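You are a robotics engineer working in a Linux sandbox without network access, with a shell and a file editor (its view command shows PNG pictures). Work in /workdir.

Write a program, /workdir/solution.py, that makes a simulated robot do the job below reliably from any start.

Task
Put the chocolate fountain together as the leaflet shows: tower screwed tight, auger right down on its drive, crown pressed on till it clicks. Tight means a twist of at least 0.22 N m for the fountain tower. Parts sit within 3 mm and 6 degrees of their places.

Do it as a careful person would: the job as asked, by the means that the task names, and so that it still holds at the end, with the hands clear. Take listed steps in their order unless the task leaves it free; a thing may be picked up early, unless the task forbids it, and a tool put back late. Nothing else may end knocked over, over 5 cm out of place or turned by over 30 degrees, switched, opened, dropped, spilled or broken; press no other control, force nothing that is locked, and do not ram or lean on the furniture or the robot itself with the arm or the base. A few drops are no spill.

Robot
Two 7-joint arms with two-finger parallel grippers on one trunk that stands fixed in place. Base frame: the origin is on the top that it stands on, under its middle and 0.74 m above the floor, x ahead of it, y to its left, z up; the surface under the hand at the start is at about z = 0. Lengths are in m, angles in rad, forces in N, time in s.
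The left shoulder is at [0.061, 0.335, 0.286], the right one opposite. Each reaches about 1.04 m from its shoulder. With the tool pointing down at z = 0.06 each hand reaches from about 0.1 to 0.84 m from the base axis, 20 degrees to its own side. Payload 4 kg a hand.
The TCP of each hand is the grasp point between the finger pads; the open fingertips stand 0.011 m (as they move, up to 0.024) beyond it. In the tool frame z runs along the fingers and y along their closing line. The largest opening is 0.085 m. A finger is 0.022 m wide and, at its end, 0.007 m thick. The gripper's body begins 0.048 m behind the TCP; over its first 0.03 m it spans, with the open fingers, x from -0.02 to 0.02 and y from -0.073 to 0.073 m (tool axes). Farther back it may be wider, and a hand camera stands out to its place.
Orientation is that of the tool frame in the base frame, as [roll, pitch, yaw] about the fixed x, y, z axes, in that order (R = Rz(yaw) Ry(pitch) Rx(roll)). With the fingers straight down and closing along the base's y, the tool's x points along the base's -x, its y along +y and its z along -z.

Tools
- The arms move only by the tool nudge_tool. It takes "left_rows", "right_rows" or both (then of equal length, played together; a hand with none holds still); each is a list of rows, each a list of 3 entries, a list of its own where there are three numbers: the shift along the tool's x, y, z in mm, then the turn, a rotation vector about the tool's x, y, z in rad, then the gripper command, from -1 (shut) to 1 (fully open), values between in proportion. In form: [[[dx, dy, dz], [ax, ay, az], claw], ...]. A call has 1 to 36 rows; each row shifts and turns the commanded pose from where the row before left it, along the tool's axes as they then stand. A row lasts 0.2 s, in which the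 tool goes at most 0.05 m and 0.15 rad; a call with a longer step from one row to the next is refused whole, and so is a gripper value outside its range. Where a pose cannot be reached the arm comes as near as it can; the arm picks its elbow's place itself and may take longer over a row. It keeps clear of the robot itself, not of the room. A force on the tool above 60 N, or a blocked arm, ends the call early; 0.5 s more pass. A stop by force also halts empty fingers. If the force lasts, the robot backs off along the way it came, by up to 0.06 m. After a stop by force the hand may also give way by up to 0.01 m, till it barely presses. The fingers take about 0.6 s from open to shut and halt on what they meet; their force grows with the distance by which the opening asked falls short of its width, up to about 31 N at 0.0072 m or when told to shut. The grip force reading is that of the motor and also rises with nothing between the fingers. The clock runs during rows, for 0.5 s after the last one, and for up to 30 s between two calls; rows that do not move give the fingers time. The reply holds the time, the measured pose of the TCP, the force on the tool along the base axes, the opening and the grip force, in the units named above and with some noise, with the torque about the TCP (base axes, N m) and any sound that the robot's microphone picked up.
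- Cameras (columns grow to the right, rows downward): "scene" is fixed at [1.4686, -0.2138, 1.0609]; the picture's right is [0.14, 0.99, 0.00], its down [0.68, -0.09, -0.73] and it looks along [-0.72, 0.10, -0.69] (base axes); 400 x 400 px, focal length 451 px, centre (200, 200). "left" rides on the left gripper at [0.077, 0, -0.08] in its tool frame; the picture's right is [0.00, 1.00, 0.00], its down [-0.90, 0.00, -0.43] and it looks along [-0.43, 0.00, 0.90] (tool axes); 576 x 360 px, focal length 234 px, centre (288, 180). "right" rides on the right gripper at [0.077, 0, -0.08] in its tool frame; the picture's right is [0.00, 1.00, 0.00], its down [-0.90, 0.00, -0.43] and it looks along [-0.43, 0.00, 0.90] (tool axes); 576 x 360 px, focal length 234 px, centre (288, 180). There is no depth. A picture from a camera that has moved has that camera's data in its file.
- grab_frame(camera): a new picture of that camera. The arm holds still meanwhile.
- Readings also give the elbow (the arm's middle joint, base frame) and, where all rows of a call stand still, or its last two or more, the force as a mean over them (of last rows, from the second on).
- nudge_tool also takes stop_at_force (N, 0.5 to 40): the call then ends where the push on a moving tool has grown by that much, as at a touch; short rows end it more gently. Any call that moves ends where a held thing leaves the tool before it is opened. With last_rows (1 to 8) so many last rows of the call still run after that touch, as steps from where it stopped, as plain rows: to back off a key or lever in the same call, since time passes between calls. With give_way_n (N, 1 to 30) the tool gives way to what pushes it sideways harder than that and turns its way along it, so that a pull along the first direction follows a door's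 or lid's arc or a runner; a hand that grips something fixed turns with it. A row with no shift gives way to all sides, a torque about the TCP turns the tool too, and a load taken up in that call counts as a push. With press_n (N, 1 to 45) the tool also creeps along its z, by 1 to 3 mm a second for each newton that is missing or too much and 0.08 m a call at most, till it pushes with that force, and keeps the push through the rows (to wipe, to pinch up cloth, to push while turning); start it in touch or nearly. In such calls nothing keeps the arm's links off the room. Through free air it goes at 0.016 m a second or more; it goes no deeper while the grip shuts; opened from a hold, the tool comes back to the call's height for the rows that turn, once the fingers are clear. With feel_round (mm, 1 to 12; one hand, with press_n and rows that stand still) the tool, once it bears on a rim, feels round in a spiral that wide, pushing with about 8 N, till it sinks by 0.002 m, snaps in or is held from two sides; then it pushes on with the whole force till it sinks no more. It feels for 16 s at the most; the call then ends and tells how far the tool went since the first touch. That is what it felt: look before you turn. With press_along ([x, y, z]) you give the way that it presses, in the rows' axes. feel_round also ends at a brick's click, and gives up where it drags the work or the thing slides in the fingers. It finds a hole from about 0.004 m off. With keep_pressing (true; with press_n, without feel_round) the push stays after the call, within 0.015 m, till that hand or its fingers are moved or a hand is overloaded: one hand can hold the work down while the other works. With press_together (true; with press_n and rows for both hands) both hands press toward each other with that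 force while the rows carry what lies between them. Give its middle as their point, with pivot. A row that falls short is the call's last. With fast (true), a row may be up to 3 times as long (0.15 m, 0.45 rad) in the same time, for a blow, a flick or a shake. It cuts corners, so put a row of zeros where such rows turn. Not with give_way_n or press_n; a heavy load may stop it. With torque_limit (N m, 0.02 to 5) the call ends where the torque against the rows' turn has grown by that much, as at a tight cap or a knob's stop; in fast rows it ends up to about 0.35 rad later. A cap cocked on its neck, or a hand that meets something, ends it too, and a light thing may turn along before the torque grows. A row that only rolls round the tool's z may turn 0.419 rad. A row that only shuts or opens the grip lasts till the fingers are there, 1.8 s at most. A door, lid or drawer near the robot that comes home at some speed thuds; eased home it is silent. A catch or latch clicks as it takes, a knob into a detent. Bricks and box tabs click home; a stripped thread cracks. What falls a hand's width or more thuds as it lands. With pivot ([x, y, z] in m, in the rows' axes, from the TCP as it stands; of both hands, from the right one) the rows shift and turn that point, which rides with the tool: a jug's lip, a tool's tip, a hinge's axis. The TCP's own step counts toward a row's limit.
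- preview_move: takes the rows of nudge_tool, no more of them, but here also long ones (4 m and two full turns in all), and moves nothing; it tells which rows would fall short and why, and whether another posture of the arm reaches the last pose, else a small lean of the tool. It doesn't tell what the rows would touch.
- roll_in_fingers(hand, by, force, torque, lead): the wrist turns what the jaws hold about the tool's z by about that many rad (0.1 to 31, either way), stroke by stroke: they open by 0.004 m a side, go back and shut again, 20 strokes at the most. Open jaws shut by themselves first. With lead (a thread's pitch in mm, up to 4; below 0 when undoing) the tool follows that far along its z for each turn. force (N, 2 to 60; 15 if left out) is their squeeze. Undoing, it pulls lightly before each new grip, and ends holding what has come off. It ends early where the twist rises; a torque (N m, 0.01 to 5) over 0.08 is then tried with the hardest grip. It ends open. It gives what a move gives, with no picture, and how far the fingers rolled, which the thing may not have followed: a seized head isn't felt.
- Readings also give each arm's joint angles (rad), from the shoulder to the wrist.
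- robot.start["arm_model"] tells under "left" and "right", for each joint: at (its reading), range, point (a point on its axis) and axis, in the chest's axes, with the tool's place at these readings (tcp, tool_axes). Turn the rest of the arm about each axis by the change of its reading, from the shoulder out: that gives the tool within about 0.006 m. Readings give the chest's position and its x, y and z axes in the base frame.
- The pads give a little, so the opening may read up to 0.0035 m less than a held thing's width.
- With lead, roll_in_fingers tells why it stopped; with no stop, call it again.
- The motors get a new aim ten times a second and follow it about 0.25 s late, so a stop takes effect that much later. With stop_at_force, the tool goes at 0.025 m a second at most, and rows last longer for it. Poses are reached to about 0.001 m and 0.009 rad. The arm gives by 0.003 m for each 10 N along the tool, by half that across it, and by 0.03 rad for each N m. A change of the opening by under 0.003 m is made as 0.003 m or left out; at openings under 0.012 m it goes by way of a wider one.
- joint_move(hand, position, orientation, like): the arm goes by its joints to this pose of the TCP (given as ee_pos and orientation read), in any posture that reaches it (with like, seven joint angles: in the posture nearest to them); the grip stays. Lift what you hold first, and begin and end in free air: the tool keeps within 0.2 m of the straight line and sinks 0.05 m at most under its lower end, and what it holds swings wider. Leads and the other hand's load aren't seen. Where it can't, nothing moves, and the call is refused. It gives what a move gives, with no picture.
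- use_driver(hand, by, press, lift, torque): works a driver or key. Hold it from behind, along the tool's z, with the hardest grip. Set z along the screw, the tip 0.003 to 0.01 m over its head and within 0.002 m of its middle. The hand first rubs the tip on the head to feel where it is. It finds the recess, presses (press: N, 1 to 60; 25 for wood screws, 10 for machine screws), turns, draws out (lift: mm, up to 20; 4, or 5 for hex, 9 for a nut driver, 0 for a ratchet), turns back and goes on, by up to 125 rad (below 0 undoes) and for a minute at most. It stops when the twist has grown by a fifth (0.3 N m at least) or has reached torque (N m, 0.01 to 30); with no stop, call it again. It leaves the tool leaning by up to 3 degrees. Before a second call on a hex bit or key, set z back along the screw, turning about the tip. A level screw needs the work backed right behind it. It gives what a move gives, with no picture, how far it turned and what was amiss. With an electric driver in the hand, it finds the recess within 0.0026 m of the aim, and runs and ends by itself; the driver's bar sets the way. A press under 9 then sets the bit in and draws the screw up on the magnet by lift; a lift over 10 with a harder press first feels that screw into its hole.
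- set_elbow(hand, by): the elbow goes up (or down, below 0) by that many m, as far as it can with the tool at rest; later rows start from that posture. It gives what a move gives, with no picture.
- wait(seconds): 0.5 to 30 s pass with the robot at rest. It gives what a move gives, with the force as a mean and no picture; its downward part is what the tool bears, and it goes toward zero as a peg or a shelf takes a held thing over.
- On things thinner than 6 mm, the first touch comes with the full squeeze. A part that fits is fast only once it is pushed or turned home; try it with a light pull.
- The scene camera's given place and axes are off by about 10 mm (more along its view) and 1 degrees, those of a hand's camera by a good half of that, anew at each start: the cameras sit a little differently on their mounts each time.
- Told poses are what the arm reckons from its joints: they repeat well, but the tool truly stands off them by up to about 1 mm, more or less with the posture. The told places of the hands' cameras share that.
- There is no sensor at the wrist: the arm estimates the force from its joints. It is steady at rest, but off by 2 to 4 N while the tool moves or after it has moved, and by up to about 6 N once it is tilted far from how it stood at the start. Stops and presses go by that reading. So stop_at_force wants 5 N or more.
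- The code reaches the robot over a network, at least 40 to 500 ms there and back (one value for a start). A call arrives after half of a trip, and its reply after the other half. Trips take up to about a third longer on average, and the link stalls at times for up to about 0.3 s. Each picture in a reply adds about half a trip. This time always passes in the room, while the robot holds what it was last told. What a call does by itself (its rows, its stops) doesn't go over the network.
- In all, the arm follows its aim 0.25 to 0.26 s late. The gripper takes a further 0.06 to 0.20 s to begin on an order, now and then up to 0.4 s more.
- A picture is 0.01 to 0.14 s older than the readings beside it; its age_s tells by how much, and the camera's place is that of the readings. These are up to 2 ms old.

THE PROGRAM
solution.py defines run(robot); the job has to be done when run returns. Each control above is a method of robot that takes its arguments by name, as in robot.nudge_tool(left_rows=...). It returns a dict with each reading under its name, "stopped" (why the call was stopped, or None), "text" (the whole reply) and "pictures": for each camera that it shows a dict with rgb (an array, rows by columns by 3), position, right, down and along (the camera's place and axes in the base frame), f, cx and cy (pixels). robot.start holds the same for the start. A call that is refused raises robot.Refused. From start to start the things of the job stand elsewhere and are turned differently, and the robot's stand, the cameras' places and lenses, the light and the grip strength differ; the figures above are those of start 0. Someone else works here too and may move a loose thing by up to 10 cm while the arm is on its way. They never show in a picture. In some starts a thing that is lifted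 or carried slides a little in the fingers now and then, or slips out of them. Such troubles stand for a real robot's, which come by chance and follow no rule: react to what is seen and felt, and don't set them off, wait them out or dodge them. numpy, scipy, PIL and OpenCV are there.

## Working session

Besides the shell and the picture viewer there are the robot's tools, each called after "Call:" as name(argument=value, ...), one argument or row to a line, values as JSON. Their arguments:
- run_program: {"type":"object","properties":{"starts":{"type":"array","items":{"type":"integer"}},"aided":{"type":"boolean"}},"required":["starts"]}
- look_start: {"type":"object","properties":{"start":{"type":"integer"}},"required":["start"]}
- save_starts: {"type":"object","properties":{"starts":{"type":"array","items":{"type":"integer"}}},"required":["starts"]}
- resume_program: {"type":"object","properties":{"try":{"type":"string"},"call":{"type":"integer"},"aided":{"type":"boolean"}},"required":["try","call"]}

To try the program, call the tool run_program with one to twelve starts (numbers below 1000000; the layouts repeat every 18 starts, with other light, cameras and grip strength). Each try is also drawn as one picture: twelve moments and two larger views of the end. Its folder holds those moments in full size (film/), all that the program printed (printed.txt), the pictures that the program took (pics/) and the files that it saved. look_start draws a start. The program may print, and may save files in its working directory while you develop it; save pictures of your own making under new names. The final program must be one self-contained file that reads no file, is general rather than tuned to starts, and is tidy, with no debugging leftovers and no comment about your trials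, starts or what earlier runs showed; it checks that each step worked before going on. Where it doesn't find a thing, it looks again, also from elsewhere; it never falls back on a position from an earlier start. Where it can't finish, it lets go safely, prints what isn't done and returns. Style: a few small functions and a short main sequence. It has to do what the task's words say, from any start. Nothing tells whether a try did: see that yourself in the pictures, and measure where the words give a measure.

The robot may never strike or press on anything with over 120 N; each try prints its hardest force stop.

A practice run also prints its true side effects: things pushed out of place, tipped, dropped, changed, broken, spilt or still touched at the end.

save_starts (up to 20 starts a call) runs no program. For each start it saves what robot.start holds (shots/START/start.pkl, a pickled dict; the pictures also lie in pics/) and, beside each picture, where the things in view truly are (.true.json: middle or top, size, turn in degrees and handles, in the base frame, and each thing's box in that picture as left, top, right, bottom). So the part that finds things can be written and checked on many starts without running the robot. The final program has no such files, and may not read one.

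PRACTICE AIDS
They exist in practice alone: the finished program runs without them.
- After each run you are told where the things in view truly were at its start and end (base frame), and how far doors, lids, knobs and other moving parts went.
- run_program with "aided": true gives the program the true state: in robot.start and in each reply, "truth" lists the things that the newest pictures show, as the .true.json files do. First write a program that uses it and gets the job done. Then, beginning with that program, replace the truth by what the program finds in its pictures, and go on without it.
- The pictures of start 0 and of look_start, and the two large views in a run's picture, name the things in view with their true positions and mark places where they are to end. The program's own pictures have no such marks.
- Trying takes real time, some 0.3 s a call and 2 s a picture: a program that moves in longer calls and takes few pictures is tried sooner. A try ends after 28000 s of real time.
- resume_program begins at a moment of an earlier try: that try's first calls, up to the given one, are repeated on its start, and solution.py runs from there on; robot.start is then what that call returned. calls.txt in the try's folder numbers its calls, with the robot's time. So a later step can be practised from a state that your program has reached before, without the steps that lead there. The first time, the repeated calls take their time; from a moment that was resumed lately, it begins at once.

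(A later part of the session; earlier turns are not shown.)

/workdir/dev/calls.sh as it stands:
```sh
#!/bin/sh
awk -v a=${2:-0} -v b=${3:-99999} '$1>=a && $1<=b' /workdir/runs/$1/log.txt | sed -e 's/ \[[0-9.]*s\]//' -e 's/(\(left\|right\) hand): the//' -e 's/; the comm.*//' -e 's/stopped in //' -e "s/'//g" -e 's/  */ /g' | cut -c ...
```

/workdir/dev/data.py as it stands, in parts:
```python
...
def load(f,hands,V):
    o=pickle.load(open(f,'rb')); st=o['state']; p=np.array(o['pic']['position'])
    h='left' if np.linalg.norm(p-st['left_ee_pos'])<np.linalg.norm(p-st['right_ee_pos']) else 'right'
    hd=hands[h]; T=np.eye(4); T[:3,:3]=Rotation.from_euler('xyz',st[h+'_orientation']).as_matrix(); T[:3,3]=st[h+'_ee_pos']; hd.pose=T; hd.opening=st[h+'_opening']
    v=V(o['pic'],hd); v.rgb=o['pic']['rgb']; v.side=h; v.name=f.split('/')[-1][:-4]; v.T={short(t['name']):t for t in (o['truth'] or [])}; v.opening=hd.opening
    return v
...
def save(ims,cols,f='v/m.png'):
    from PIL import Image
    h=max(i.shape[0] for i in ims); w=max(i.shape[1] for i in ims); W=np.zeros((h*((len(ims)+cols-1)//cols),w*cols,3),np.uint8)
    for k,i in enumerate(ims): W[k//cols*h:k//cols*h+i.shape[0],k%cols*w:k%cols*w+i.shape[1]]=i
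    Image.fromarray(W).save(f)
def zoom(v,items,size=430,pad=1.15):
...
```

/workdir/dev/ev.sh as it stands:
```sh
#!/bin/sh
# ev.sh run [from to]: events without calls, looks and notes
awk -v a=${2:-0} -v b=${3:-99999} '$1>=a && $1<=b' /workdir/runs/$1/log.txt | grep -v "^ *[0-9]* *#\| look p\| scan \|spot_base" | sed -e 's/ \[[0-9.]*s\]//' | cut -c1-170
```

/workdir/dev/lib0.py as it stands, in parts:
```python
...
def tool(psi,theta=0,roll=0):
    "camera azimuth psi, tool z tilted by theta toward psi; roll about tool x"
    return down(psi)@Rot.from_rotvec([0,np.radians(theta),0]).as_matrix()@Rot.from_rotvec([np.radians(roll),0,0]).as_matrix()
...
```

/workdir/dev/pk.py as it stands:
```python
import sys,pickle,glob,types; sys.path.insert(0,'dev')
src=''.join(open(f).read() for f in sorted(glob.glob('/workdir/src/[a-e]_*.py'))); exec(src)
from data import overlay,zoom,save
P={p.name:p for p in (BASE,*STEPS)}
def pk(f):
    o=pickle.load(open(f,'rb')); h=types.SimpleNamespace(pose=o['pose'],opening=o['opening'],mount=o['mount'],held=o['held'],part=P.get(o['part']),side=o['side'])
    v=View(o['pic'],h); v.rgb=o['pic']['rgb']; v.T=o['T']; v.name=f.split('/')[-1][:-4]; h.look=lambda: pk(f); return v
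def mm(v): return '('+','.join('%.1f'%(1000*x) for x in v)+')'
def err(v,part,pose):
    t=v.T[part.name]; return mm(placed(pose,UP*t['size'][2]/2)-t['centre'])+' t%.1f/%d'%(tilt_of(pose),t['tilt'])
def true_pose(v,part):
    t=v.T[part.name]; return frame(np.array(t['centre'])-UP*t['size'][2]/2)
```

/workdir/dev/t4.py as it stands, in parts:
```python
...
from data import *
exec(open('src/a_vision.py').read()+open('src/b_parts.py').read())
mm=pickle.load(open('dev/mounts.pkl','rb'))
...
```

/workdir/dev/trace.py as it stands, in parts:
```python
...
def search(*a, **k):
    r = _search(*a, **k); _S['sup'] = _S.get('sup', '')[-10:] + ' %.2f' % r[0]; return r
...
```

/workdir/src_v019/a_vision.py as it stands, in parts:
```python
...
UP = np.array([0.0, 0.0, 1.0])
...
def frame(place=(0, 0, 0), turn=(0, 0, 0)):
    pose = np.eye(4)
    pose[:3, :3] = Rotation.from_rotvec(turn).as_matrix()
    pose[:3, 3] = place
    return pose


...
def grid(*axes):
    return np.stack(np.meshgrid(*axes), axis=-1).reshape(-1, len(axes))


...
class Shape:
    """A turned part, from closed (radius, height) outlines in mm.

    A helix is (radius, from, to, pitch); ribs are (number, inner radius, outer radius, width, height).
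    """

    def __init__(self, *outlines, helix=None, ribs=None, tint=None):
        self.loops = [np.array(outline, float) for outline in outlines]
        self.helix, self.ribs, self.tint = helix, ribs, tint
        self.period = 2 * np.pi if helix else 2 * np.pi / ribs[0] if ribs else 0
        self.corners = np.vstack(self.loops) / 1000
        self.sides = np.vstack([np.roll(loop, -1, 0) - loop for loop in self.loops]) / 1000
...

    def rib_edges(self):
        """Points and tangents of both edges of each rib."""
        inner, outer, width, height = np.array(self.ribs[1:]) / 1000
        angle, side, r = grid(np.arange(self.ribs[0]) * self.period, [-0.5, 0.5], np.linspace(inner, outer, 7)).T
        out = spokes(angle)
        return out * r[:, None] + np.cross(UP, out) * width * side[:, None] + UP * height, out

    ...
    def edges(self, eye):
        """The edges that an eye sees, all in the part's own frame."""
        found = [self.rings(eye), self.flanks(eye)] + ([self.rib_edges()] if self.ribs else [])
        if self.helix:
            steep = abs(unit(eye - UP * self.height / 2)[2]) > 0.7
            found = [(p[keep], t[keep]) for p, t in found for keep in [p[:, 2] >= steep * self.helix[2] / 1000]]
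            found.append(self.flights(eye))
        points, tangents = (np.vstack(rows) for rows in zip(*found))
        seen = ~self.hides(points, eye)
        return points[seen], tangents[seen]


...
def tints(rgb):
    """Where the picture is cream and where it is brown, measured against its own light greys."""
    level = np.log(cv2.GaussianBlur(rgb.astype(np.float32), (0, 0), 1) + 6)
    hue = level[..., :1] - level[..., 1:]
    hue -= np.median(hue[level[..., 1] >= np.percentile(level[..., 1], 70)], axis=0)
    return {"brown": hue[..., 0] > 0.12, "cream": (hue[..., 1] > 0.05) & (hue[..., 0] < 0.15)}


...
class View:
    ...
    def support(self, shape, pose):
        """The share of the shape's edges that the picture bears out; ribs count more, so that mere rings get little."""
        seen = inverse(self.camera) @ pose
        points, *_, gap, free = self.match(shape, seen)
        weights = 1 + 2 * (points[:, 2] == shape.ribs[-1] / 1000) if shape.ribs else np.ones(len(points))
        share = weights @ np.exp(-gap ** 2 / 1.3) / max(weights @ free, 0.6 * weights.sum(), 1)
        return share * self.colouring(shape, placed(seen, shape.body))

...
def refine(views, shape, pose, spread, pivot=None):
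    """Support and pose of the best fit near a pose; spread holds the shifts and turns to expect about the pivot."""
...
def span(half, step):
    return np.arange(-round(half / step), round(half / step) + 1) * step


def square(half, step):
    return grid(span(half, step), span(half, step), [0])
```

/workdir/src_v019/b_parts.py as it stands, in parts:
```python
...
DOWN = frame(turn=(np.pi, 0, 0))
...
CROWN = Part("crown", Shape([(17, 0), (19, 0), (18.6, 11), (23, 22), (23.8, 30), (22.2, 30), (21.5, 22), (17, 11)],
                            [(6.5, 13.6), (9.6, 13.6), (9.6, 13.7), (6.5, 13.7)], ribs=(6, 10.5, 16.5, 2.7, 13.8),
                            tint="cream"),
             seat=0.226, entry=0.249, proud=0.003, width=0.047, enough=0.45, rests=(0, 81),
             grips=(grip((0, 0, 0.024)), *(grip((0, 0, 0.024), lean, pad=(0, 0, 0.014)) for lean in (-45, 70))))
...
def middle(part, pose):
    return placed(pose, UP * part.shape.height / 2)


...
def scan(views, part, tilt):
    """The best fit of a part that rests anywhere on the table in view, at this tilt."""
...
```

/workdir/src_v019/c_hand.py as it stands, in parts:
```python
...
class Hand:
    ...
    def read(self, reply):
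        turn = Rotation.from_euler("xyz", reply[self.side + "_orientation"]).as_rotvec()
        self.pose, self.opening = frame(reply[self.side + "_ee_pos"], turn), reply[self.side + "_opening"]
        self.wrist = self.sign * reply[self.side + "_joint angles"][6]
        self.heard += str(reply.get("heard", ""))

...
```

```bash
cd /workdir && ls runs/020_start113 | tr '\n' ' '; echo; dev/ev.sh 020_start113 2>/dev/null | cut -c1-220 | sed -n '60,140p'
```

```text
calls.txt film film.png log.txt p009.pkl p009.png p011.pkl p011.png p014.pkl p014.png p017.pkl p017.png p020.pkl p020.png p023.pkl p023.png p027.pkl p027.png p033.pkl p033.png p035.pkl p035.png p038.pkl p038.png p041.pkl p041.png p044.pkl p044.png p047.pkl p047.png p050.pkl p050.png p053.pkl p053.png p059.pkl p059.png p061.pkl p061.png p068.pkl p068.png p070.pkl p070.png p074.pkl p074.png p080.pkl p080.png p082.pkl p082.png p088.pkl p088.png p092.pkl p092.png p098.pkl p098.png p100.pkl p100.png p106.pkl p106.png p110.pkl p110.png p145.pkl p145.png p149.pkl p149.png p151.pkl p151.png p157.pkl p157.png p159.pkl p159.png p168.pkl p168.png p170.pkl p170.png p176.pkl p176.png p182.pkl p182.png p188.pkl p188.png p190.pkl p190.png p196.pkl p196.png p200.pkl p200.png p202.pkl p202.png p206.pkl p206.png p208.pkl p208.png p214.pkl p214.png p216.pkl p216.png p222.pkl p222.png p226.pkl p226.png p239.pkl p239.png p241.pkl p241.png p247.pkl p247.png p253.pkl p253.png p255.pkl p255.png p261.pkl p261.png p267.pkl p267.png p280.pkl p280.png p282.pkl p282.png p286.pkl p286.png p288.pkl p288.png p294.pkl p294.png p296.pkl p296.png p303.pkl p303.png p305.pkl p305.png p311.pkl p311.png p313.pkl p313.png p319.pkl p319.png p321.pkl p321.png p327.pkl p327.png p329.pkl p329.png p333.pkl p333.png p335.pkl p335.png p341.pkl p341.png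 p343.pkl p343.png p347.pkl p347.png p349.pkl p349.png p355.pkl p355.png p357.pkl p357.png p363.pkl p363.png p365.pkl p365.png p372.pkl p372.png p374.pkl p374.png p380.pkl p380.png p382.pkl p382.png p388.pkl p388.png p390.pkl p390.png p396.pkl p396.png p398.pkl p398.png p402.pkl p402.png p404.pkl p404.png p410.pkl p410.png p412.pkl p412.png p416.pkl p416.png p422.pkl p422.png p424.pkl p424.png p430.pkl p430.png p432.pkl p432.png p439.pkl p439.png p441.pkl p441.png p447.pkl p447.png p449.pkl p449.png p455.pkl p455.png p457.pkl p457.png p463.pkl p463.png p465.pkl p465.png p469.pkl p469.png p471.pkl p471.png p477.pkl p477.png p479.pkl p479.png p483.pkl p483.png p489.pkl p489.png p491.pkl p491.png p497.pkl p497.png p499.pkl p499.png p506.pkl p506.png p508.pkl p508.png p514.pkl p514.png p516.pkl p516.png p522.pkl p522.png p524.pkl p524.png p530.pkl p530.png p532.pkl p532.png p536.pkl p536.png p538.pkl p538.png p544.pkl p544.png p546.pkl p546.png p555.pkl p555.png p557.pkl p557.png p563.pkl p563.png p565.pkl p565.png p572.pkl p572.png p574.pkl p574.png p580.pkl p580.png p582.pkl p582.png p588.pkl p588.png p590.pkl p590.png p596.pkl p596.png p598.pkl p598.png p602.pkl p602.png p604.pkl p604.png p610.pkl p610.png p612.pkl p612.png p618.pkl p618.png p624.pkl p624.png p626.pkl p626.png p630.pkl p630.png p632.pkl p632.png p639.pkl p639.png p641.pkl p641.png p647.pkl p647.png p649.pkl p649.png p655.pkl p655.png p657.pkl p657.png p663.pkl p663.png p665.pkl p665.png p669.pkl p669.png p671.pkl p671.png p677.pkl p677.png p679.pkl p679.png p685.pkl p685.png p691.pkl p691.png p693.pkl p693.png p697.pkl p697.png p699.pkl p699.png p706.pkl p706.png p708.pkl p708.png p714.pkl p714.png p716.pkl p716.png p722.pkl p722.png p724.pkl p724.png p730.pkl p730.png p732.pkl p732.png p736.pkl p736.png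 p738.pkl p738.png p744.pkl p744.png p746.pkl p746.png p752.pkl p752.png pics printed.txt solution.py 
 437 track_fountain moved 0.5 (444.0,-86.5) ERR(0.0,1.5,-0.5) tt0 0.73 0.77 0.57
 437 on_fountain medium tier (443.1,-87.6,151.3) t0.0 ERR(0.1,-0.6,-2.2) tt0 0.57 0.54 0.57
 437 install medium tier DONE [0.153, 0.186]
 437 choose_grip small tier left lean 68 x-head -127
 443 close_look (258.3,-10.4,8.0) t0.0 ERR(0.3,0.6,-0.5) tt0 0.89 0.49 0.88
 451 TROUBLE in put the small tier slipped out of the fingers
 478 choose_grip small tier left lean 68 x-head -129
 486 close_look (257.8,-8.9,8.0) t0.0 ERR(-0.2,1.1,-0.5) tt0 0.90 0.43 0.89
 494 measure_held (-28.5,-0.1,21.9) ax(92.1,-0.1,-39.0) ERR(-0.3,0.6,-0.1) tt0 0.43 0.89 0.80
 494 track_fountain moved 0.6 (443.7,-86.9) ERR(-0.3,1.1,-0.5) tt0 0.89 0.80 0.67
 498 measure_held (-28.1,-0.2,21.5) ax(92.3,0.2,-38.5) ERR(0.8,0.7,0.2) tt0 0.80 0.67 0.77
 505 lower True (444.0,-86.5,190.6) t0.0
 507 track_fountain moved 0.7 (444.1,-86.3) ERR(0.1,1.7,-0.5) tt0 0.67 0.77 0.55
 507 on_fountain small tier (444.2,-86.2,190.2) t0.0 ERR(0.2,0.8,-0.3) tt0 0.55 0.54 0.56
 507 install small tier DONE [0.19, 0.219]
 516 choose_grip crown right lean 0 x-head 59
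 523 close_look (205.9,125.9,8.0) t0.0 ERR(-0.1,0.9,0.0) tt0 0.59 0.55 0.62
 534 TROUBLE in put the crown slipped out of the fingers
 547 track_fountain moved 0.7 (444.1,-87.1) ERR(0.1,0.9,-0.5) tt0 0.55 0.62 0.73
 547 on_fountain crown None 0.73 0.11 0.21
 764 choose_grip crown right lean 38 x-head -36
 794    MOVED leaflet [0.446, -0.491, 0.133] [0.434, -0.507, 0.133] t 0
 794 close_look (418.3,-397.9,19.3) t81.0 ERR(23.3,-417.0,-0.4) tt162 0.28 0.33 0.25
 799    MOVED leaflet [0.434, -0.507, 0.133] [0.426, -0.518, 0.133] t 0
 799 close_look None 0.30 0.23 0.25
 799 TROUBLE in take the crown is not where it was seen
1009 choose_grip crown right lean 18 x-head -71
1038    MOVED leaflet [0.426, -0.518, 0.133] [0.418, -0.53, 0.133] t 0
1038 close_look None 0.26 0.22 0.23
1038 TROUBLE in take the crown is not where it was seen
1238 choose_grip crown right lean 38 x-head 83
1267    MOVED leaflet [0.418, -0.53, 0.133] [0.394, -0.564, 0.133] t 0
1267 close_look None 0.12 0.10 0.11
1267 TROUBLE in take the crown is not where it was seen
1475 choose_grip crown right lean 38 x-head 28
1503    MOVED leaflet [0.394, -0.564, 0.133] [0.395, -0.561, 0.133] t 0
1503 TROUBLE in take the right hand did not arrive: stopped in row 17 (right hand): the force on the tool passed its limit at 93 N (the readings are from after the stop);
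1740 choose_grip crown left lean 24 x-head -34
1745 close_look None 0.13 0.14 0.11
1745 TROUBLE in take the crown is not where it was seen
1973 choose_grip crown left lean 24 x-head -34
1979 close_look None 0.17 0.11 0.12
1979 TROUBLE in take the crown is not where it was seen
2210 choose_grip crown left lean 23 x-head -34
2215 close_look None 0.16 0.14 0.15
2215 TROUBLE in take the crown is not where it was seen
2222 TROUBLE in install the crown could not be put in its place
```

```bash
cd /workdir && cat > dev/t11.py <<'EOF'
exec(open('dev/pk.py').read())
import time
pairs=[(288,286),(296,294),(305,303),(313,311),(321,319),(329,327),(335,333),(343,341)]
V={n:pk('runs/020_start113/p%03d.pkl'%n) for p in pairs for n in p}
for p in pairs:
    vs=[V[n] for n in p]
    print(p, vs[0].hand.side, mm(vs[0].tool[:3,3]), vs[0].T['crown']['centre'])
    for tilt in (0,81,180):
        t=time.time(); s,pose=scan(vs,CROWN,tilt)
        if pose is None: continue
        print('   ',tilt,'%.2f'%s,['%.2f'%v.support(CROWN.shape,pose) for v in vs],mm(middle(CROWN,pose)),err(vs[0],CROWN,pose),'%.0fs'%(time.time()-t))
EOF
python dev/t11.py
```

```text
(288, 286) right (351.3,-36.3,320.4) [0.384, 0.029, 0.022]
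    0 0.26 ['0.29', '0.23'] (383.5,32.2,23.0) (-0.5,3.2,1.0) t0.0/162 3s
    81 0.39 ['0.38', '0.40'] (416.2,-379.9,29.6) (32.2,-408.9,7.6) t81.0/162 18s
    180 0.39 ['0.42', '0.37'] (384.0,30.9,19.6) (-0.0,1.9,-2.4) t170.6/162 20s
(296, 294) left (220.4,80.7,320.0) [0.384, 0.029, 0.022]
    0 0.31 ['0.25', '0.37'] (378.0,27.4,23.0) (-6.0,-1.6,1.0) t0.0/162 3s
    81 0.39 ['0.38', '0.39'] (380.7,30.0,29.6) (-3.3,1.0,7.6) t81.0/162 15s
    180 0.53 ['0.55', '0.52'] (386.1,29.6,23.3) (2.1,0.6,1.3) t173.9/162 16s
(305, 303) right (539.2,-250.2,319.6) [0.384, 0.029, 0.022]
    0 0.35 ['0.38', '0.32'] (415.2,-374.9,23.0) (31.2,-403.9,1.0) t0.0/162 3s
    81 0.44 ['0.42', '0.45'] (402.9,-368.3,29.6) (18.9,-397.3,7.6) t81.0/162 14s
    180 0.45 ['0.47', '0.43'] (421.1,-371.4,29.6) (37.1,-400.4,7.6) t81.0/162 16s
(313, 311) left (299.3,260.4,319.9) [0.384, 0.029, 0.022]
    0 0.25 ['0.21', '0.30'] (384.4,38.1,23.0) (0.4,9.1,1.0) t0.0/162 3s
    81 0.30 ['0.34', '0.26'] (384.2,37.5,29.6) (0.2,8.5,7.6) t81.0/162 14s
    180 0.38 ['0.37', '0.39'] (385.2,32.0,24.9) (1.2,3.0,2.9) t168.3/162 15s
(321, 319) right (280.3,-150.4,320.1) [0.384, 0.029, 0.022]
    0 0.32 ['0.29', '0.34'] (426.7,-378.3,23.0) (42.7,-407.3,1.0) t0.0/162 3s
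    81 0.41 ['0.44', '0.38'] (432.8,-380.8,29.6) (48.8,-409.8,7.6) t81.0/162 17s
    180 0.44 ['0.44', '0.44'] (426.5,-376.3,29.6) (42.5,-405.3,7.6) t81.0/162 18s
(329, 327) left (499.2,100.6,320.2) [0.384, 0.029, 0.022]
    0 0.27 ['0.34', '0.20'] (394.8,33.7,23.0) (10.8,4.7,1.0) t0.0/162 3s
    81 0.37 ['0.37', '0.36'] (394.9,32.5,29.6) (10.9,3.5,7.6) t81.0/162 18s
    180 0.38 ['0.37', '0.39'] (384.5,30.4,19.4) (0.5,1.4,-2.6) t175.7/162 18s
(335, 333) left (119.3,120.5,319.4) [0.384, 0.029, 0.022]
    0 0.18 ['0.13', '0.23'] (361.8,28.4,23.0) (-22.2,-0.6,1.0) t0.0/162 2s
    81 0.32 ['0.29', '0.34'] (380.0,29.0,29.6) (-4.0,-0.0,7.6) t81.0/162 12s
    180 0.44 ['0.38', '0.51'] (387.1,30.0,20.8) (3.1,1.0,-1.2) t169.8/162 12s
(343, 341) right (419.2,-50.6,319.5) [0.384, 0.029, 0.022]
    0 0.28 ['0.23', '0.33'] (389.4,35.3,23.0) (5.4,6.3,1.0) t0.0/162 3s
    81 0.51 ['0.51', '0.50'] (426.8,-392.0,29.6) (42.8,-421.0,7.6) t81.0/162 19s
    180 0.41 ['0.40', '0.41'] (383.1,30.5,18.1) (-0.9,1.5,-3.9) t173.1/162 22s
```

```bash
cd /workdir && cat dev/data.py; python - <<'EOF'
import pickle
o=pickle.load(open('runs/020_start113/p288.pkl','rb')); print(o['T']['crown']); print(o['T']['leaflet']); print(list(o['T']))
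EOF
dev/calls.sh 020_start113 520 560 200
```

```text
import sys,pickle,glob; sys.path.insert(0,'src')
import numpy as np, cv2
from scipy.spatial.transform import Rotation
class H:
    def __init__(s): s.mount=np.eye(4)
def short(n): return n.replace('fountain ','').replace('chocolate ','')
def load(f,hands,V):
    o=pickle.load(open(f,'rb')); st=o['state']; p=np.array(o['pic']['position'])
    h='left' if np.linalg.norm(p-st['left_ee_pos'])<np.linalg.norm(p-st['right_ee_pos']) else 'right'
    hd=hands[h]; T=np.eye(4); T[:3,:3]=Rotation.from_euler('xyz',st[h+'_orientation']).as_matrix(); T[:3,3]=st[h+'_ee_pos']; hd.pose=T; hd.opening=st[h+'_opening']
    v=V(o['pic'],hd); v.rgb=o['pic']['rgb']; v.side=h; v.name=f.split('/')[-1][:-4]; v.T={short(t['name']):t for t in (o['truth'] or [])}; v.opening=hd.opening
    return v
def overlay(v,items,sc=2):
    im=v.rgb.copy(); im[v.free==0]=im[v.free==0]*0.7+np.array([0,0,60]); im=cv2.resize(im,None,fx=sc,fy=sc,interpolation=cv2.INTER_CUBIC)
    for shape,pose in items:
        seen=np.linalg.inv(v.camera)@pose
        P,n,f,gap,free=v.match(shape,seen)
        for u,g in zip(v.project(P@seen[:3,:3].T+seen[:3,3])[free],gap[free]):
            cv2.circle(im,tuple(np.round((u+.5)*sc-.5).astype(int)),1 if sc>2 else 0,(0,255,0) if g<1 else (255,0,255),-1)
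    return im
def save(ims,cols,f='v/m.png'):
    from PIL import Image
    h=max(i.shape[0] for i in ims); w=max(i.shape[1] for i in ims); W=np.zeros((h*((len(ims)+cols-1)//cols),w*cols,3),np.uint8)
    for k,i in enumerate(ims): W[k//cols*h:k//cols*h+i.shape[0],k%cols*w:k%cols*w+i.shape[1]]=i
    Image.fromarray(W).save(f)
def zoom(v,items,size=430,pad=1.15):
    shape,pose=items[0]; seen=np.linalg.inv(v.camera)@pose; P=v.outline(shape,seen)[0]; u=v.project(P@seen[:3,:3].T+seen[:3,3]); u=np.clip(u,0,[575,359])
    c=(u.max(0)+u.min(0))/2; h=max(12,(u.max(0)-u.min(0)).max()/2*pad); s=size/2/h
    M=np.array([[s,0,size/2-s*c[0]],[0,s,size/2-s*c[1]]]); im=v.rgb.copy(); im[v.free==0]=im[v.free==0]*0.7+np.array([0,0,60]); im=cv2.warpAffine(im,M,(size,size),flags=cv2.INTER_CUBIC)
    for shape,pose in items:
        seen=np.linalg.inv(v.camera)@pose; P,n,f,gap,free=v.match(shape,seen)
        for u,g in zip(v.project(P@seen[:3,:3].T+seen[:3,3])[free],gap[free]): cv2.circle(im,tuple(np.round(M@[*u,1]).astype(int)),1,(0,255,0) if g<1 else (255,0,255),-1)
    cv2.putText(im,v.name,(3,14),0,0.5,(255,255,0)); return im
{'name': 'fountain crown', 'centre': [0.384, 0.029, 0.022], 'size': [0.049, 0.046, 0.03], 'yaw': 146.0, 'tilt': 162, 'foot_top_z': [-0.001, 0.045]}
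{'name': 'fountain leaflet', 'centre': [0.446, -0.491, 0.133], 'size': [0.42, 0.193, 0.265], 'yaw': 137.0, 'tilt': 0, 'foot_top_z': [0.0, 0.265]}
['base', 'basin', 'auger', 'large tier', 'medium tier', 'small tier', 'tower', 'crown', 'parts board', 'leaflet', 'basin board']
 523 #266 r 26 (206.8,127.0,100.1) op67.2 q1=0.9 q7=-0.7 el0.60 
 523 look p267
 523 close_look (205.9,125.9,8.0) t0.0 ERR(-0.1,0.9,0.0) tt0 0.59 0.55 0.62
 527 #268 r 12 (206.5,125.9,43.9) op67.2 g0 q1=0.9 q7=-0.7 el0.58 F[-1.6, -0.4, 0.8] Tz-0.05 {stop_at_force: 8} 
 529 #269 r 1 (206.5,125.9,43.9) op46.8 q1=0.9 q7=-0.7 el0.58 
 530 #270 r 1 (206.7,125.6,74.5) op46.8 q1=0.9 q7=-0.7 el0.59 rel[-1, 0, 20] t0 z39 
 534 #272 r 18 (351.6,-36.2,318.3) op12.8 q1=0.3 q7=-0.2 el0.69 rel[70, -26, 296] t162 z-1 STOP row 18 held thing left the tool
 534 TROUBLE in put the crown slipped out of the fingers
 535 #273 r 1 (351.9,-36.3,318.3) op34.0 q1=0.3 q7=-0.2 el0.69 rel[70, -26, 296] t162 z-1 
 536 #274 r 2 (351.1,-35.7,388.8) op34.0 q1=0.3 q7=-0.2 el0.69 
 537 #275 r 1 (351.1,-35.9,419.3) op34.0 q1=0.3 q7=-0.2 el0.69 
 540 #276 joint_move right [-0.323, 0.215, 0.014, 1.253, -0.005, 1.677, 0.017] 
 544 #278 r 16 (461.8,-3.5,319.8) op34.0 q1=0.5 q7=-0.2 el0.65 
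 545 #279 r 1 (461.4,-3.7,319.2) op85.2 q1=0.5 q7=-0.2 el0.65 
 545 look p280
 547 #281 r 3 (444.7,-86.4,319.8) op85.2 q1=0.3 q7=-0.1 el0.68 
 547 look p282
 547 track_fountain moved 0.7 (444.1,-87.1) ERR(0.1,0.9,-0.5) tt0 0.55 0.62 0.73
 547 on_fountain crown None 0.73 0.11 0.21
 554 #284 r 7 (350.1,49.2,320.4) op85.2 q1=0.6 q7=-0.3 el0.67 
 555 #285 r 1 (350.4,48.7,320.5) op85.2 q1=0.6 q7=-0.3 el0.67 
 555 look p286
 556 #287 r 3 (351.3,-36.3,320.4) op85.2 q1=0.5 q7=-0.1 el0.69 
 556 look p288
 556 scan crown 0.39 (401.9,-376.0,27.3) t81.0 ERR(32.2,-408.9,7.6) tt162
```

```bash
cd /workdir && python - <<'EOF'
exec(open('dev/pk.py').read())
ims=[]
for n in (288,343):
    v=pk('runs/020_start113/p%03d.pkl'%n)
    ims.append(v.rgb); t=v.rgb.copy(); t[v.tints['cream']]=(255,255,0); t[v.tints['brown']]=(255,0,0); ims.append(t)
save(ims,2)
EOF
```

```text
(no output)
```

View /workdir/v/m.png

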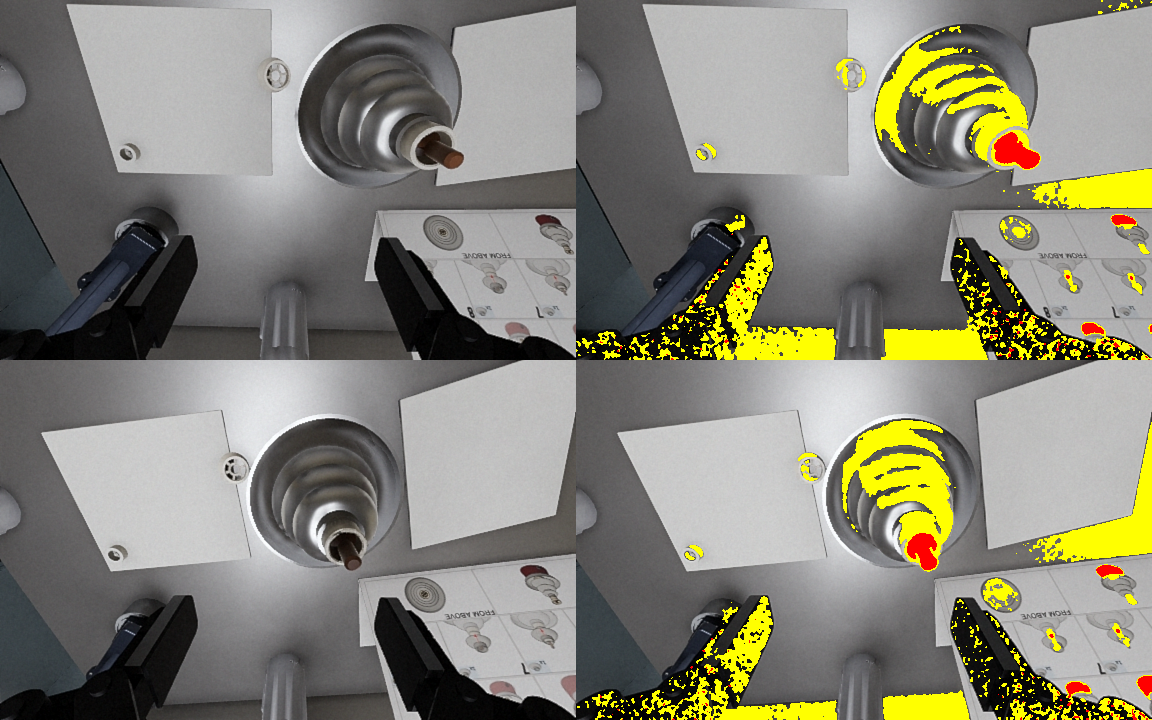

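```bash
cd /workdir && for d in runs/01[5-9]_* runs/020_*; do grep -H -B2 "left the tool\|slipped" $d/log.txt | grep "left the tool" | sed -e 's/runs\///' -e 's/\/log.txt[-:]//' -e 's/q1.*el[0-9.]*//' | cut -c1-140; grep "slipped" $d/log.txt | grep "TROUBLE" | cut -c1-80; done
```

```text
015_start20 337   #207 l 10 (226.9,-37.8,175.9) op0.0 q7=1.8 el0.42    rel[-138, 2, 66] t0 z8 STOP stopped in row 4 (left hand): the held th
015_start20 370   #224 l 11 (226.7,-37.7,190.6) op0.0 q7=1.8 el0.43    rel[-152, -2, 72] t0 z8 STOP stopped in row 5 (left hand): the held t
 337 TROUBLE in put the small tier slipped out of the fingers
 370 TROUBLE in put the small tier slipped out of the fingers
015_start33 120   #71 r 2 (179.9,60.8,196.0) op0.0 q7=1.0 el0.65    rel[0, 2, 108] t0 z8 STOP stopped in row 2 (right hand): the held thing 
 120 TROUBLE in take the tower slipped out of the fingers
019_start11 523   #225 l 12 (268.2,62.2,213.9) op0.0  d thing left the tool; the commanded pose is now the measured one thud
 523 TROUBLE in put the small tier slipped out of the fingers
019_start17 506   #230 l 13 (265.2,-7.3,221.5) op0.0  d thing left the tool; the commanded pose is now the measured one 
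019_start17 554   #251 l 13 (257.8,-0.7,74.5) op0.0  d thing left the tool; the commanded pose is now the measured one 
 506 TROUBLE in put the small tier slipped out of the fingers
 554 TROUBLE in put the small tier slipped out of the fingers
019_start6 352   #177 l 10 (381.3,136.9,88.6) op0.0  d thing left the tool; the commanded pose is now the measured one 
 352 TROUBLE in put the large tier slipped out of the fingers
019_start9 342   #161 r 2 (114.3,117.3,214.8) op0.0  d thing left the tool; the commanded pose is now the measured one 
019_start9 508   #239 l 17 (239.2,310.0,78.0) op0.0  d thing left the tool; the commanded pose is now the measured one 
 342 TROUBLE in take the auger slipped out of the fingers
 508 TROUBLE in put the medium tier slipped out of the fingers
020_start111 332   #177 r 15 (309.9,-4.9,314.8) op0.0  d thing left the tool; the commanded pose is now the measured one thud
 332 TROUBLE in put the auger slipped out of the fingers
020_start112 137   #79 r 11 (615.6,-243.6,186.6) op0.0  d thing left the tool; the commanded pose is now the measured one 
 137 TROUBLE in put the basin slipped out of the fingers
020_start113 451   #231 l 12 (263.4,-2.8,189.2) op0.0  d thing left the tool; the commanded pose is now the measured one thud
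020_start113 534   #272 r 18 (351.6,-36.2,318.3) op12.8  d thing left the tool; the commanded pose is now the measured one thud
 451 TROUBLE in put the small tier slipped out of the fingers
 534 TROUBLE in put the crown slipped out of the fingers
020_start115 369   #202 l 2 (259.9,280.6,72.7) op15.1  d thing left the tool; the commanded pose is now the measured one 
 369 TROUBLE in take the medium tier slipped out of the fingers
```

```bash
cd /workdir && dev/ev.sh 020_start118 | cut -c1-150 | grep -v "track_fountain\|measure_held"
```

```text
  54 fit_mount left (0.7,-1.0,-10.9) (-9.9,10.9,3.9) ERR(1.1,-0.5,-0.5) tt0 ['0.79', '0.76', '0.84', '0.64', '0.64', '0.75']
  94 fit_mount right (1.5,-2.9,6.4) (-1.5,-1.7,-2.8) ERR(0.4,0.0,-0.5) tt0 ['0.77', '0.77', '0.70', '0.77', '0.76', '0.90']
 130 choose_grip basin right lean 18 x-head 49
 145 close_look (642.9,-240.8,8.0) t0.0 ERR(-0.1,-0.8,-0.5) tt0 0.79 0.33 0.80
 151    MOVED basin [0.643, -0.24, 0.029] [0.649, -0.235, 0.03] t 1
 167 lower True (455.8,-38.4,72.6) t0.3
 169 on_fountain basin (456.3,-38.2,71.6) t0.0 ERR(0.3,-0.2,-0.9) tt0 0.76 0.64 0.65
 169 install basin DONE [0.072, 0.113]
 169 choose_grip tower right lean 0 x-head 58
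 176 close_look (181.4,130.8,8.0) t0.0 ERR(1.4,-0.2,-0.0) tt0 0.60 0.43 0.61
 196 lower True (457.6,-37.8,84.3) t0.3
 199 on_fountain tower (457.0,-38.3,85.3) t0.0 ERR(1.0,0.7,0.3) tt0 0.77 0.58 0.77
 222 twist False 4.2 tower -119.0 base 126.0 foot [0.083, 0.243]
 240 twist False 4.2 tower 1.0 base 126.0 foot [0.081, 0.241]
 260 twist False 4.2 tower 121.0 base 126.0 foot [0.079, 0.239]
 279 twist False 4.2 tower -119.0 base 126.0 foot [0.077, 0.237]
 296 twist True 2.4 tower 115.0 base 126.0 foot [0.076, 0.236]
 306 twist True 0.53 tower 115.0 base 126.0 foot [0.076, 0.236]
 310 on_fountain tower (456.7,-39.0,74.1) t0.0 ERR(0.7,-1.0,-1.9) tt0 0.57 0.62 0.75
 310 install tower DONE [0.076, 0.236]
 572 choose_grip auger right lean 0 x-head 33
 608 close_look (118.1,187.6,8.0) t0.0 ERR(1.1,0.6,-0.0) tt0 0.65 0.62 0.63
 637 lower True (457.0,-38.0,88.1) t0.4
 640 on_fountain auger (455.4,-39.9,86.8) t0.0 ERR(-0.6,-1.9,-3.2) tt0 0.54 0.69 0.49
 640 install auger DONE [0.09, 0.26]
 645 choose_grip large tier left lean 72 x-head -96
 653 close_look (392.3,192.4,7.4) t6.5 ERR(1.1,-0.6,-0.3) tt6 0.82 0.41 0.44
 678 lower True (457.8,-38.3,112.3) t0.5
 680 on_fountain large tier (457.9,-38.9,112.0) t0.0 ERR(0.9,-0.9,-0.5) tt0 0.57 0.54 0.54
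 680 install large tier DONE [0.112, 0.149]
 680 choose_grip medium tier left lean 73 x-head -104
 688 close_look (230.9,337.2,5.1) t6.9 ERR(0.6,-0.8,-0.5) tt6 0.80 0.40 0.44
 690 close_look (231.1,336.9,4.2) t6.7 ERR(0.8,-1.2,-1.4) tt6 0.79 0.40 0.46
 714 lower True (457.9,-39.0,153.6) t0.2
 717 on_fountain medium tier (457.9,-38.8,153.7) t0.0 ERR(0.9,-0.8,0.2) tt0 0.57 0.56 0.58
 717 install medium tier DONE [0.153, 0.186]
 717 choose_grip small tier left lean 68 x-head -128
 724 close_look (286.6,90.8,8.0) t0.0 ERR(0.6,-1.2,-0.5) tt0 0.84 0.47 0.83
 764 lower True (457.8,-39.5,191.1) t0.6
 767 on_fountain small tier (456.9,-40.6,188.5) t0.0 ERR(0.9,-1.6,-2.0) tt0 0.51 0.42 0.48
 767 install small tier DONE [0.19, 0.219]
 776 choose_grip crown right lean 0 x-head 60
 785 close_look (206.6,195.7,8.0) t0.0 ERR(0.6,-0.3,0.0) tt0 0.51 0.45 0.54
 808 lower True (457.5,-38.6,227.1) t0.6
 811 on_fountain crown (457.0,-38.6,227.9) t0.0 ERR(1.0,0.4,0.9) tt0 0.66 0.58 0.48
 828 on_fountain crown (457.2,-38.5,226.3) t0.0 ERR(1.2,-0.5,0.3) tt0 0.65 0.54 0.47
 828 install crown DONE [0.226, 0.256]
```

```bash
cd /workdir && cat > dev/t12.py <<'EOF'
exec(open('dev/pk.py').read())
import time
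pairs=[(288,286),(296,294),(313,311),(321,319),(329,327),(335,333),(343,341)]
V={n:pk('runs/020_start113/p%03d.pkl'%n) for p in pairs for n in p}
vs=list(V.values())
c=np.array([0.384,0.030,0.022])
def at(turn): return frame(c)@frame(turn=turn)@DOWN@frame(-UP*0.015)
poses=[at(t) for t in square(0.4,0.1)]
sh=grid(span(0.004,0.002),span(0.004,0.002),span(0.002,0.002))
s,p=search(vs[:8],CROWN.shape,poses,sh,[0.002]*3+[0.04]*3)
s,p=refine(vs,CROWN.shape,p,[0.002]*3+[0.04]*3)
print(s,err(vs[0],CROWN,p),p[:3,2],['%.2f'%v.support(CROWN.shape,p) for v in vs])
pickle.dump(p,open('v/crown113.pkl','wb'))
save([zoom(v,[(CROWN.shape,p)],300,1.3) for v in vs[:12]],4)
EOF
python dev/t12.py
```

```text
0.40555824848975336 (0.6,1.4,-1.3) t161.5/162 [-0.24168245  0.20597571 -0.94824237] ['0.44', '0.41', '0.52', '0.48', '0.43', '0.44', '0.00', '0.49', '0.42', '0.38', '0.35', '0.47', '0.38', '0.48']
```

View /workdir/v/m.png

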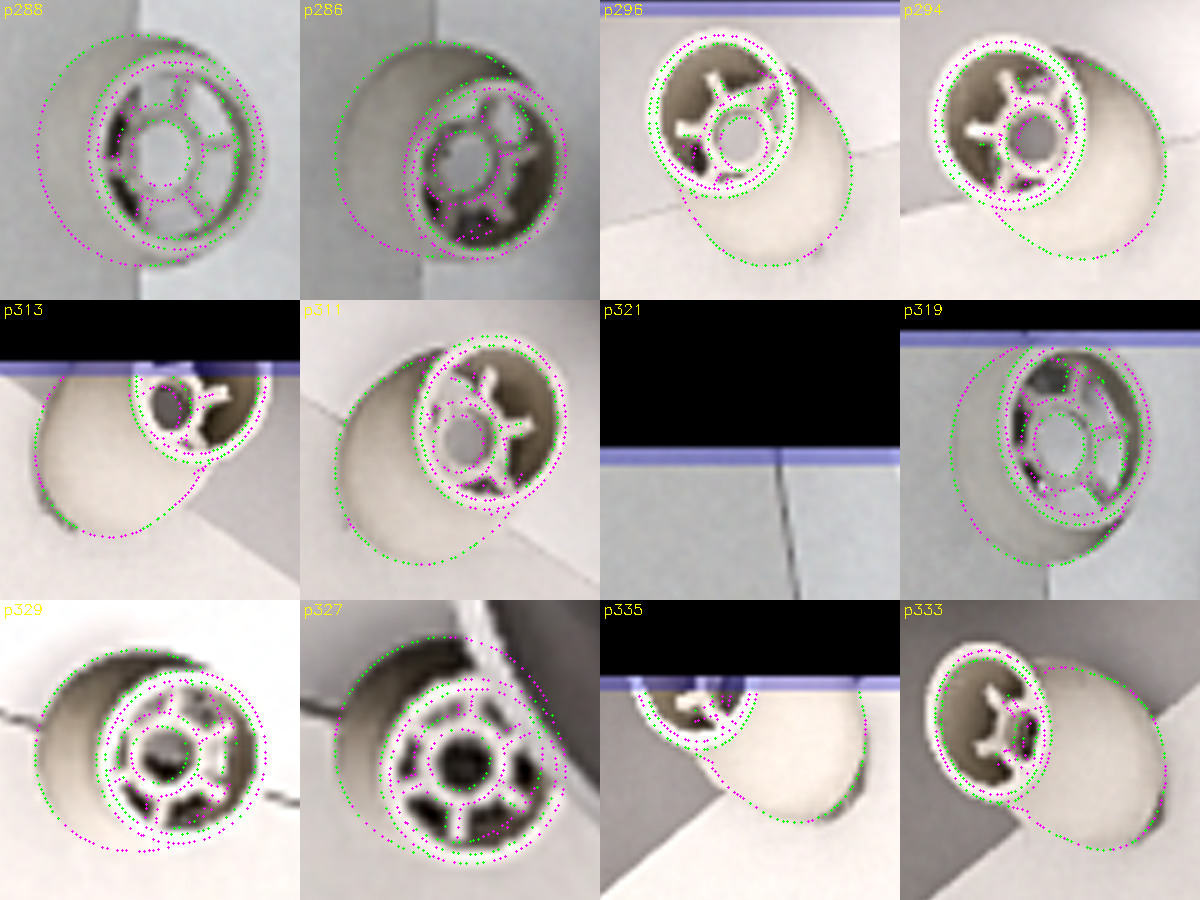

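```bash
cd /workdir && cat > dev/t13.py <<'EOF'
exec(open('dev/pk.py').read())
ns=[288,286,296,294,311,319,329,327,333,343,341]
vs=[pk('runs/020_start113/p%03d.pkl'%n) for n in ns]
p=pickle.load(open('v/crown113.pkl','rb'))
def mk(d):
    ri,ro,rm,r3,hin,hout,zr,rim,rt=d
    return Shape([(ri,0),(ro,0),(rm,11),(r3,22),(rt,30),(22.2,30),(21.5,22),(rim,11)],[(hin,zr-.2),(hout,zr-.2),(hout,zr-.1),(hin,zr-.1)],ribs=(6,10.5,16.5,2.7,zr),tint='cream')
d=np.array([17,19,18.6,23,6.5,9.6,13.8,17,23.8])
def ev(d):
    s=mk(d); return np.mean([refine([v],s,p,[0.001]*3+[0.01]*3)[0] for v in vs])
best=ev(d); print(best)
for step in (0.8,0.4):
  for it in range(2):
    for k in range(len(d)):
        for sg in (1,-1):
            while True:
                e=d.copy(); e[k]+=sg*step*(2 if k==6 else 1); s=ev(e)
                if s>best+0.001: best,d=s,e
                else: break
    print(step,best,d.round(1),flush=True)
EOF
timeout 550 python dev/t13.py; grep -l "crown" runs/020_*/log.txt | head -20; grep -h -B1 "close_look" runs/020_start109/log.txt | tail -3
```

```text
0.4598849681699299
0.8 0.5812203133288565 [15.4 19.8 19.4 24.6  5.7 10.4 10.6 17.  23.8]
0.8 0.5812203133288565 [15.4 19.8 19.4 24.6  5.7 10.4 10.6 17.  23.8]
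0.4 0.5853922454585115 [15.4 19.8 19.  24.6  5.7 10.4 10.6 17.  24.2]
0.4 0.5917500003104252 [15.8 19.8 19.8 24.6  5.7 10.4 10.6 17.  24.2]
runs/020_start108/log.txt
runs/020_start109/log.txt
runs/020_start110/log.txt
runs/020_start111/log.txt
runs/020_start112/log.txt
runs/020_start113/log.txt
runs/020_start115/log.txt
runs/020_start116/log.txt
runs/020_start118/log.txt
runs/020_start121/log.txt
runs/020_start123/log.txt
runs/020_start124/log.txt
--
 567 look p276 [0.3s]
 567 close_look (206.0,125.4,8.0) t0.0 ERR(-0.0,0.4,0.0) tt0 0.68 0.53 0.69 [1.2s]
```

```bash
cd /workdir && cp -r src src_v020 && python - <<'EOF'
import re
s=open('src/a_vision.py').read()
s=s.replace("ribs are (number, inner radius, outer radius, width, height).","ribs are (number, inner radius, outer radius, width, from, to).")
s=s.replace('''    def rib_edges(self):
        """Points and tangents of both edges of each rib."""
        inner, outer, width, height = np.array(self.ribs[1:]) / 1000
''','''    def rib_edges(self, eye):
        """Points and tangents of both edges of each rib, on the side that faces the eye."""
        inner, outer, width, low, high = np.array(self.ribs[1:]) / 1000
''')
s=s.replace("side[:, None] + UP * height, out","side[:, None] + UP * np.clip(eye[2], low, high), out")
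s=s.replace("[self.rib_edges()]","[self.rib_edges(eye)]")
s=s.replace("weights = 1 + 2 * (points[:, 2] == shape.ribs[-1] / 1000) if shape.ribs else np.ones(len(points))","weights = 1.0 + 2 * np.isin(points[:, 2], np.array(shape.ribs[-2:] if shape.ribs else []) / 1000)")
open('src/a_vision.py','w').write(s)
s=open('src/b_parts.py').read()
s=s.replace("ribs=(6, 10.5, 16.5, 2.7, 13.8)","ribs=(6, 10.5, 16.5, 2.7, 10.6, 13.8)")
open('src/b_parts.py','w').write(s)
EOF
cat > dev/t13.py <<'EOF'
exec(open('dev/pk.py').read())
import re
ns=[288,286,296,294,311,329,327,343]
p=pickle.load(open('v/crown113.pkl','rb'))
G={'flip':[(pk('runs/020_start113/p%03d.pkl'%n),p) for n in ns],'close':[],'held':[],'on':[],'far':[]}
for r in (108,109,110,111,112,115,116,118):
    L=open('runs/020_start%d/log.txt'%r).read().split('\n'); on=False; last=None; got=set()
    for l in L:
        m=re.search(r'look (p\d+)',l)
        if m: last=m.group(1)
        if 'choose_grip crown' in l: on=True
        k='close' if on and 'close_look' in l else 'held' if on and 'measure_held' in l else 'on' if on and 'on_fountain crown' in l else 'far' if 'scan crown' in l and not on else None
        if k and k not in got:
            v=pk('runs/020_start%d/%s.pkl'%(r,last)); 
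            if k=='held': pose=v.tool@v.hand.held if False else None
            s,pose=search([v],CROWN.shape,[true_pose(v,CROWN)],square(0.003,0.001),[0.001]*3+[0.01]*3)
            if s>0.4: got.add(k); G[k].append((v,pose))
print({k:len(g) for k,g in G.items()})
def mk(d):
    ri,ro,rm,r3,hin,hout,zr,rim,rt,rti,r3i=d
    return Shape([(ri,0),(ro,0),(rm,11),(r3,22),(rt,30),(rti,30),(r3i,22),(rim,11)],[(hin,zr+.1),(hout,zr+.1),(hout,13.7),(hin,13.7)],ribs=(6,10.5,16.5,2.7,zr,13.8),tint='cream')
def evs(s): return {k:round(np.mean([refine([v],s,p,[0.001]*3+[0.01]*3)[0] for v,p in g]),3) for k,g in G.items()}
print('old',evs(CROWN.shape))
d=np.array([15.8,19.8,19.4,23.8,6.1,10,10.6,17,24,22.2,21.5])
def ev(d): return np.mean(list(evs(mk(d)).values()))
best=ev(d); print(best,evs(mk(d)),flush=True)
for step in (0.6,0.3):
    for k in range(len(d)):
        for sg in (1,-1):
            while True:
                e=d.copy(); e[k]+=sg*step*(2 if k==6 else 1); s=ev(e)
                if s>best+0.001: best,d=s,e
                else: break
    print(step,best,d.round(1),evs(mk(d)),flush=True)
EOF
timeout 570 python dev/t13.py
```

```text
{'flip': 8, 'close': 8, 'held': 8, 'on': 8, 'far': 8}
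old {'flip': np.float64(0.46), 'close': np.float64(0.609), 'held': np.float64(0.649), 'on': np.float64(0.576), 'far': np.float64(0.553)}
0.5852 {'flip': np.float64(0.561), 'close': np.float64(0.596), 'held': np.float64(0.615), 'on': np.float64(0.59), 'far': np.float64(0.564)}
0.6 0.615 [15.8 19.2 21.2 23.8  6.7  9.4 10.6 15.8 24.  22.2 21.5] {'flip': np.float64(0.537), 'close': np.float64(0.646), 'held': np.float64(0.688), 'on': np.float64(0.633), 'far': np.float64(0.571)}
0.3 0.615 [15.8 19.2 21.2 23.8  6.7  9.4 10.6 15.8 24.  22.2 21.5] {'flip': np.float64(0.537), 'close': np.float64(0.646), 'held': np.float64(0.688), 'on': np.float64(0.633), 'far': np.float64(0.571)}
```

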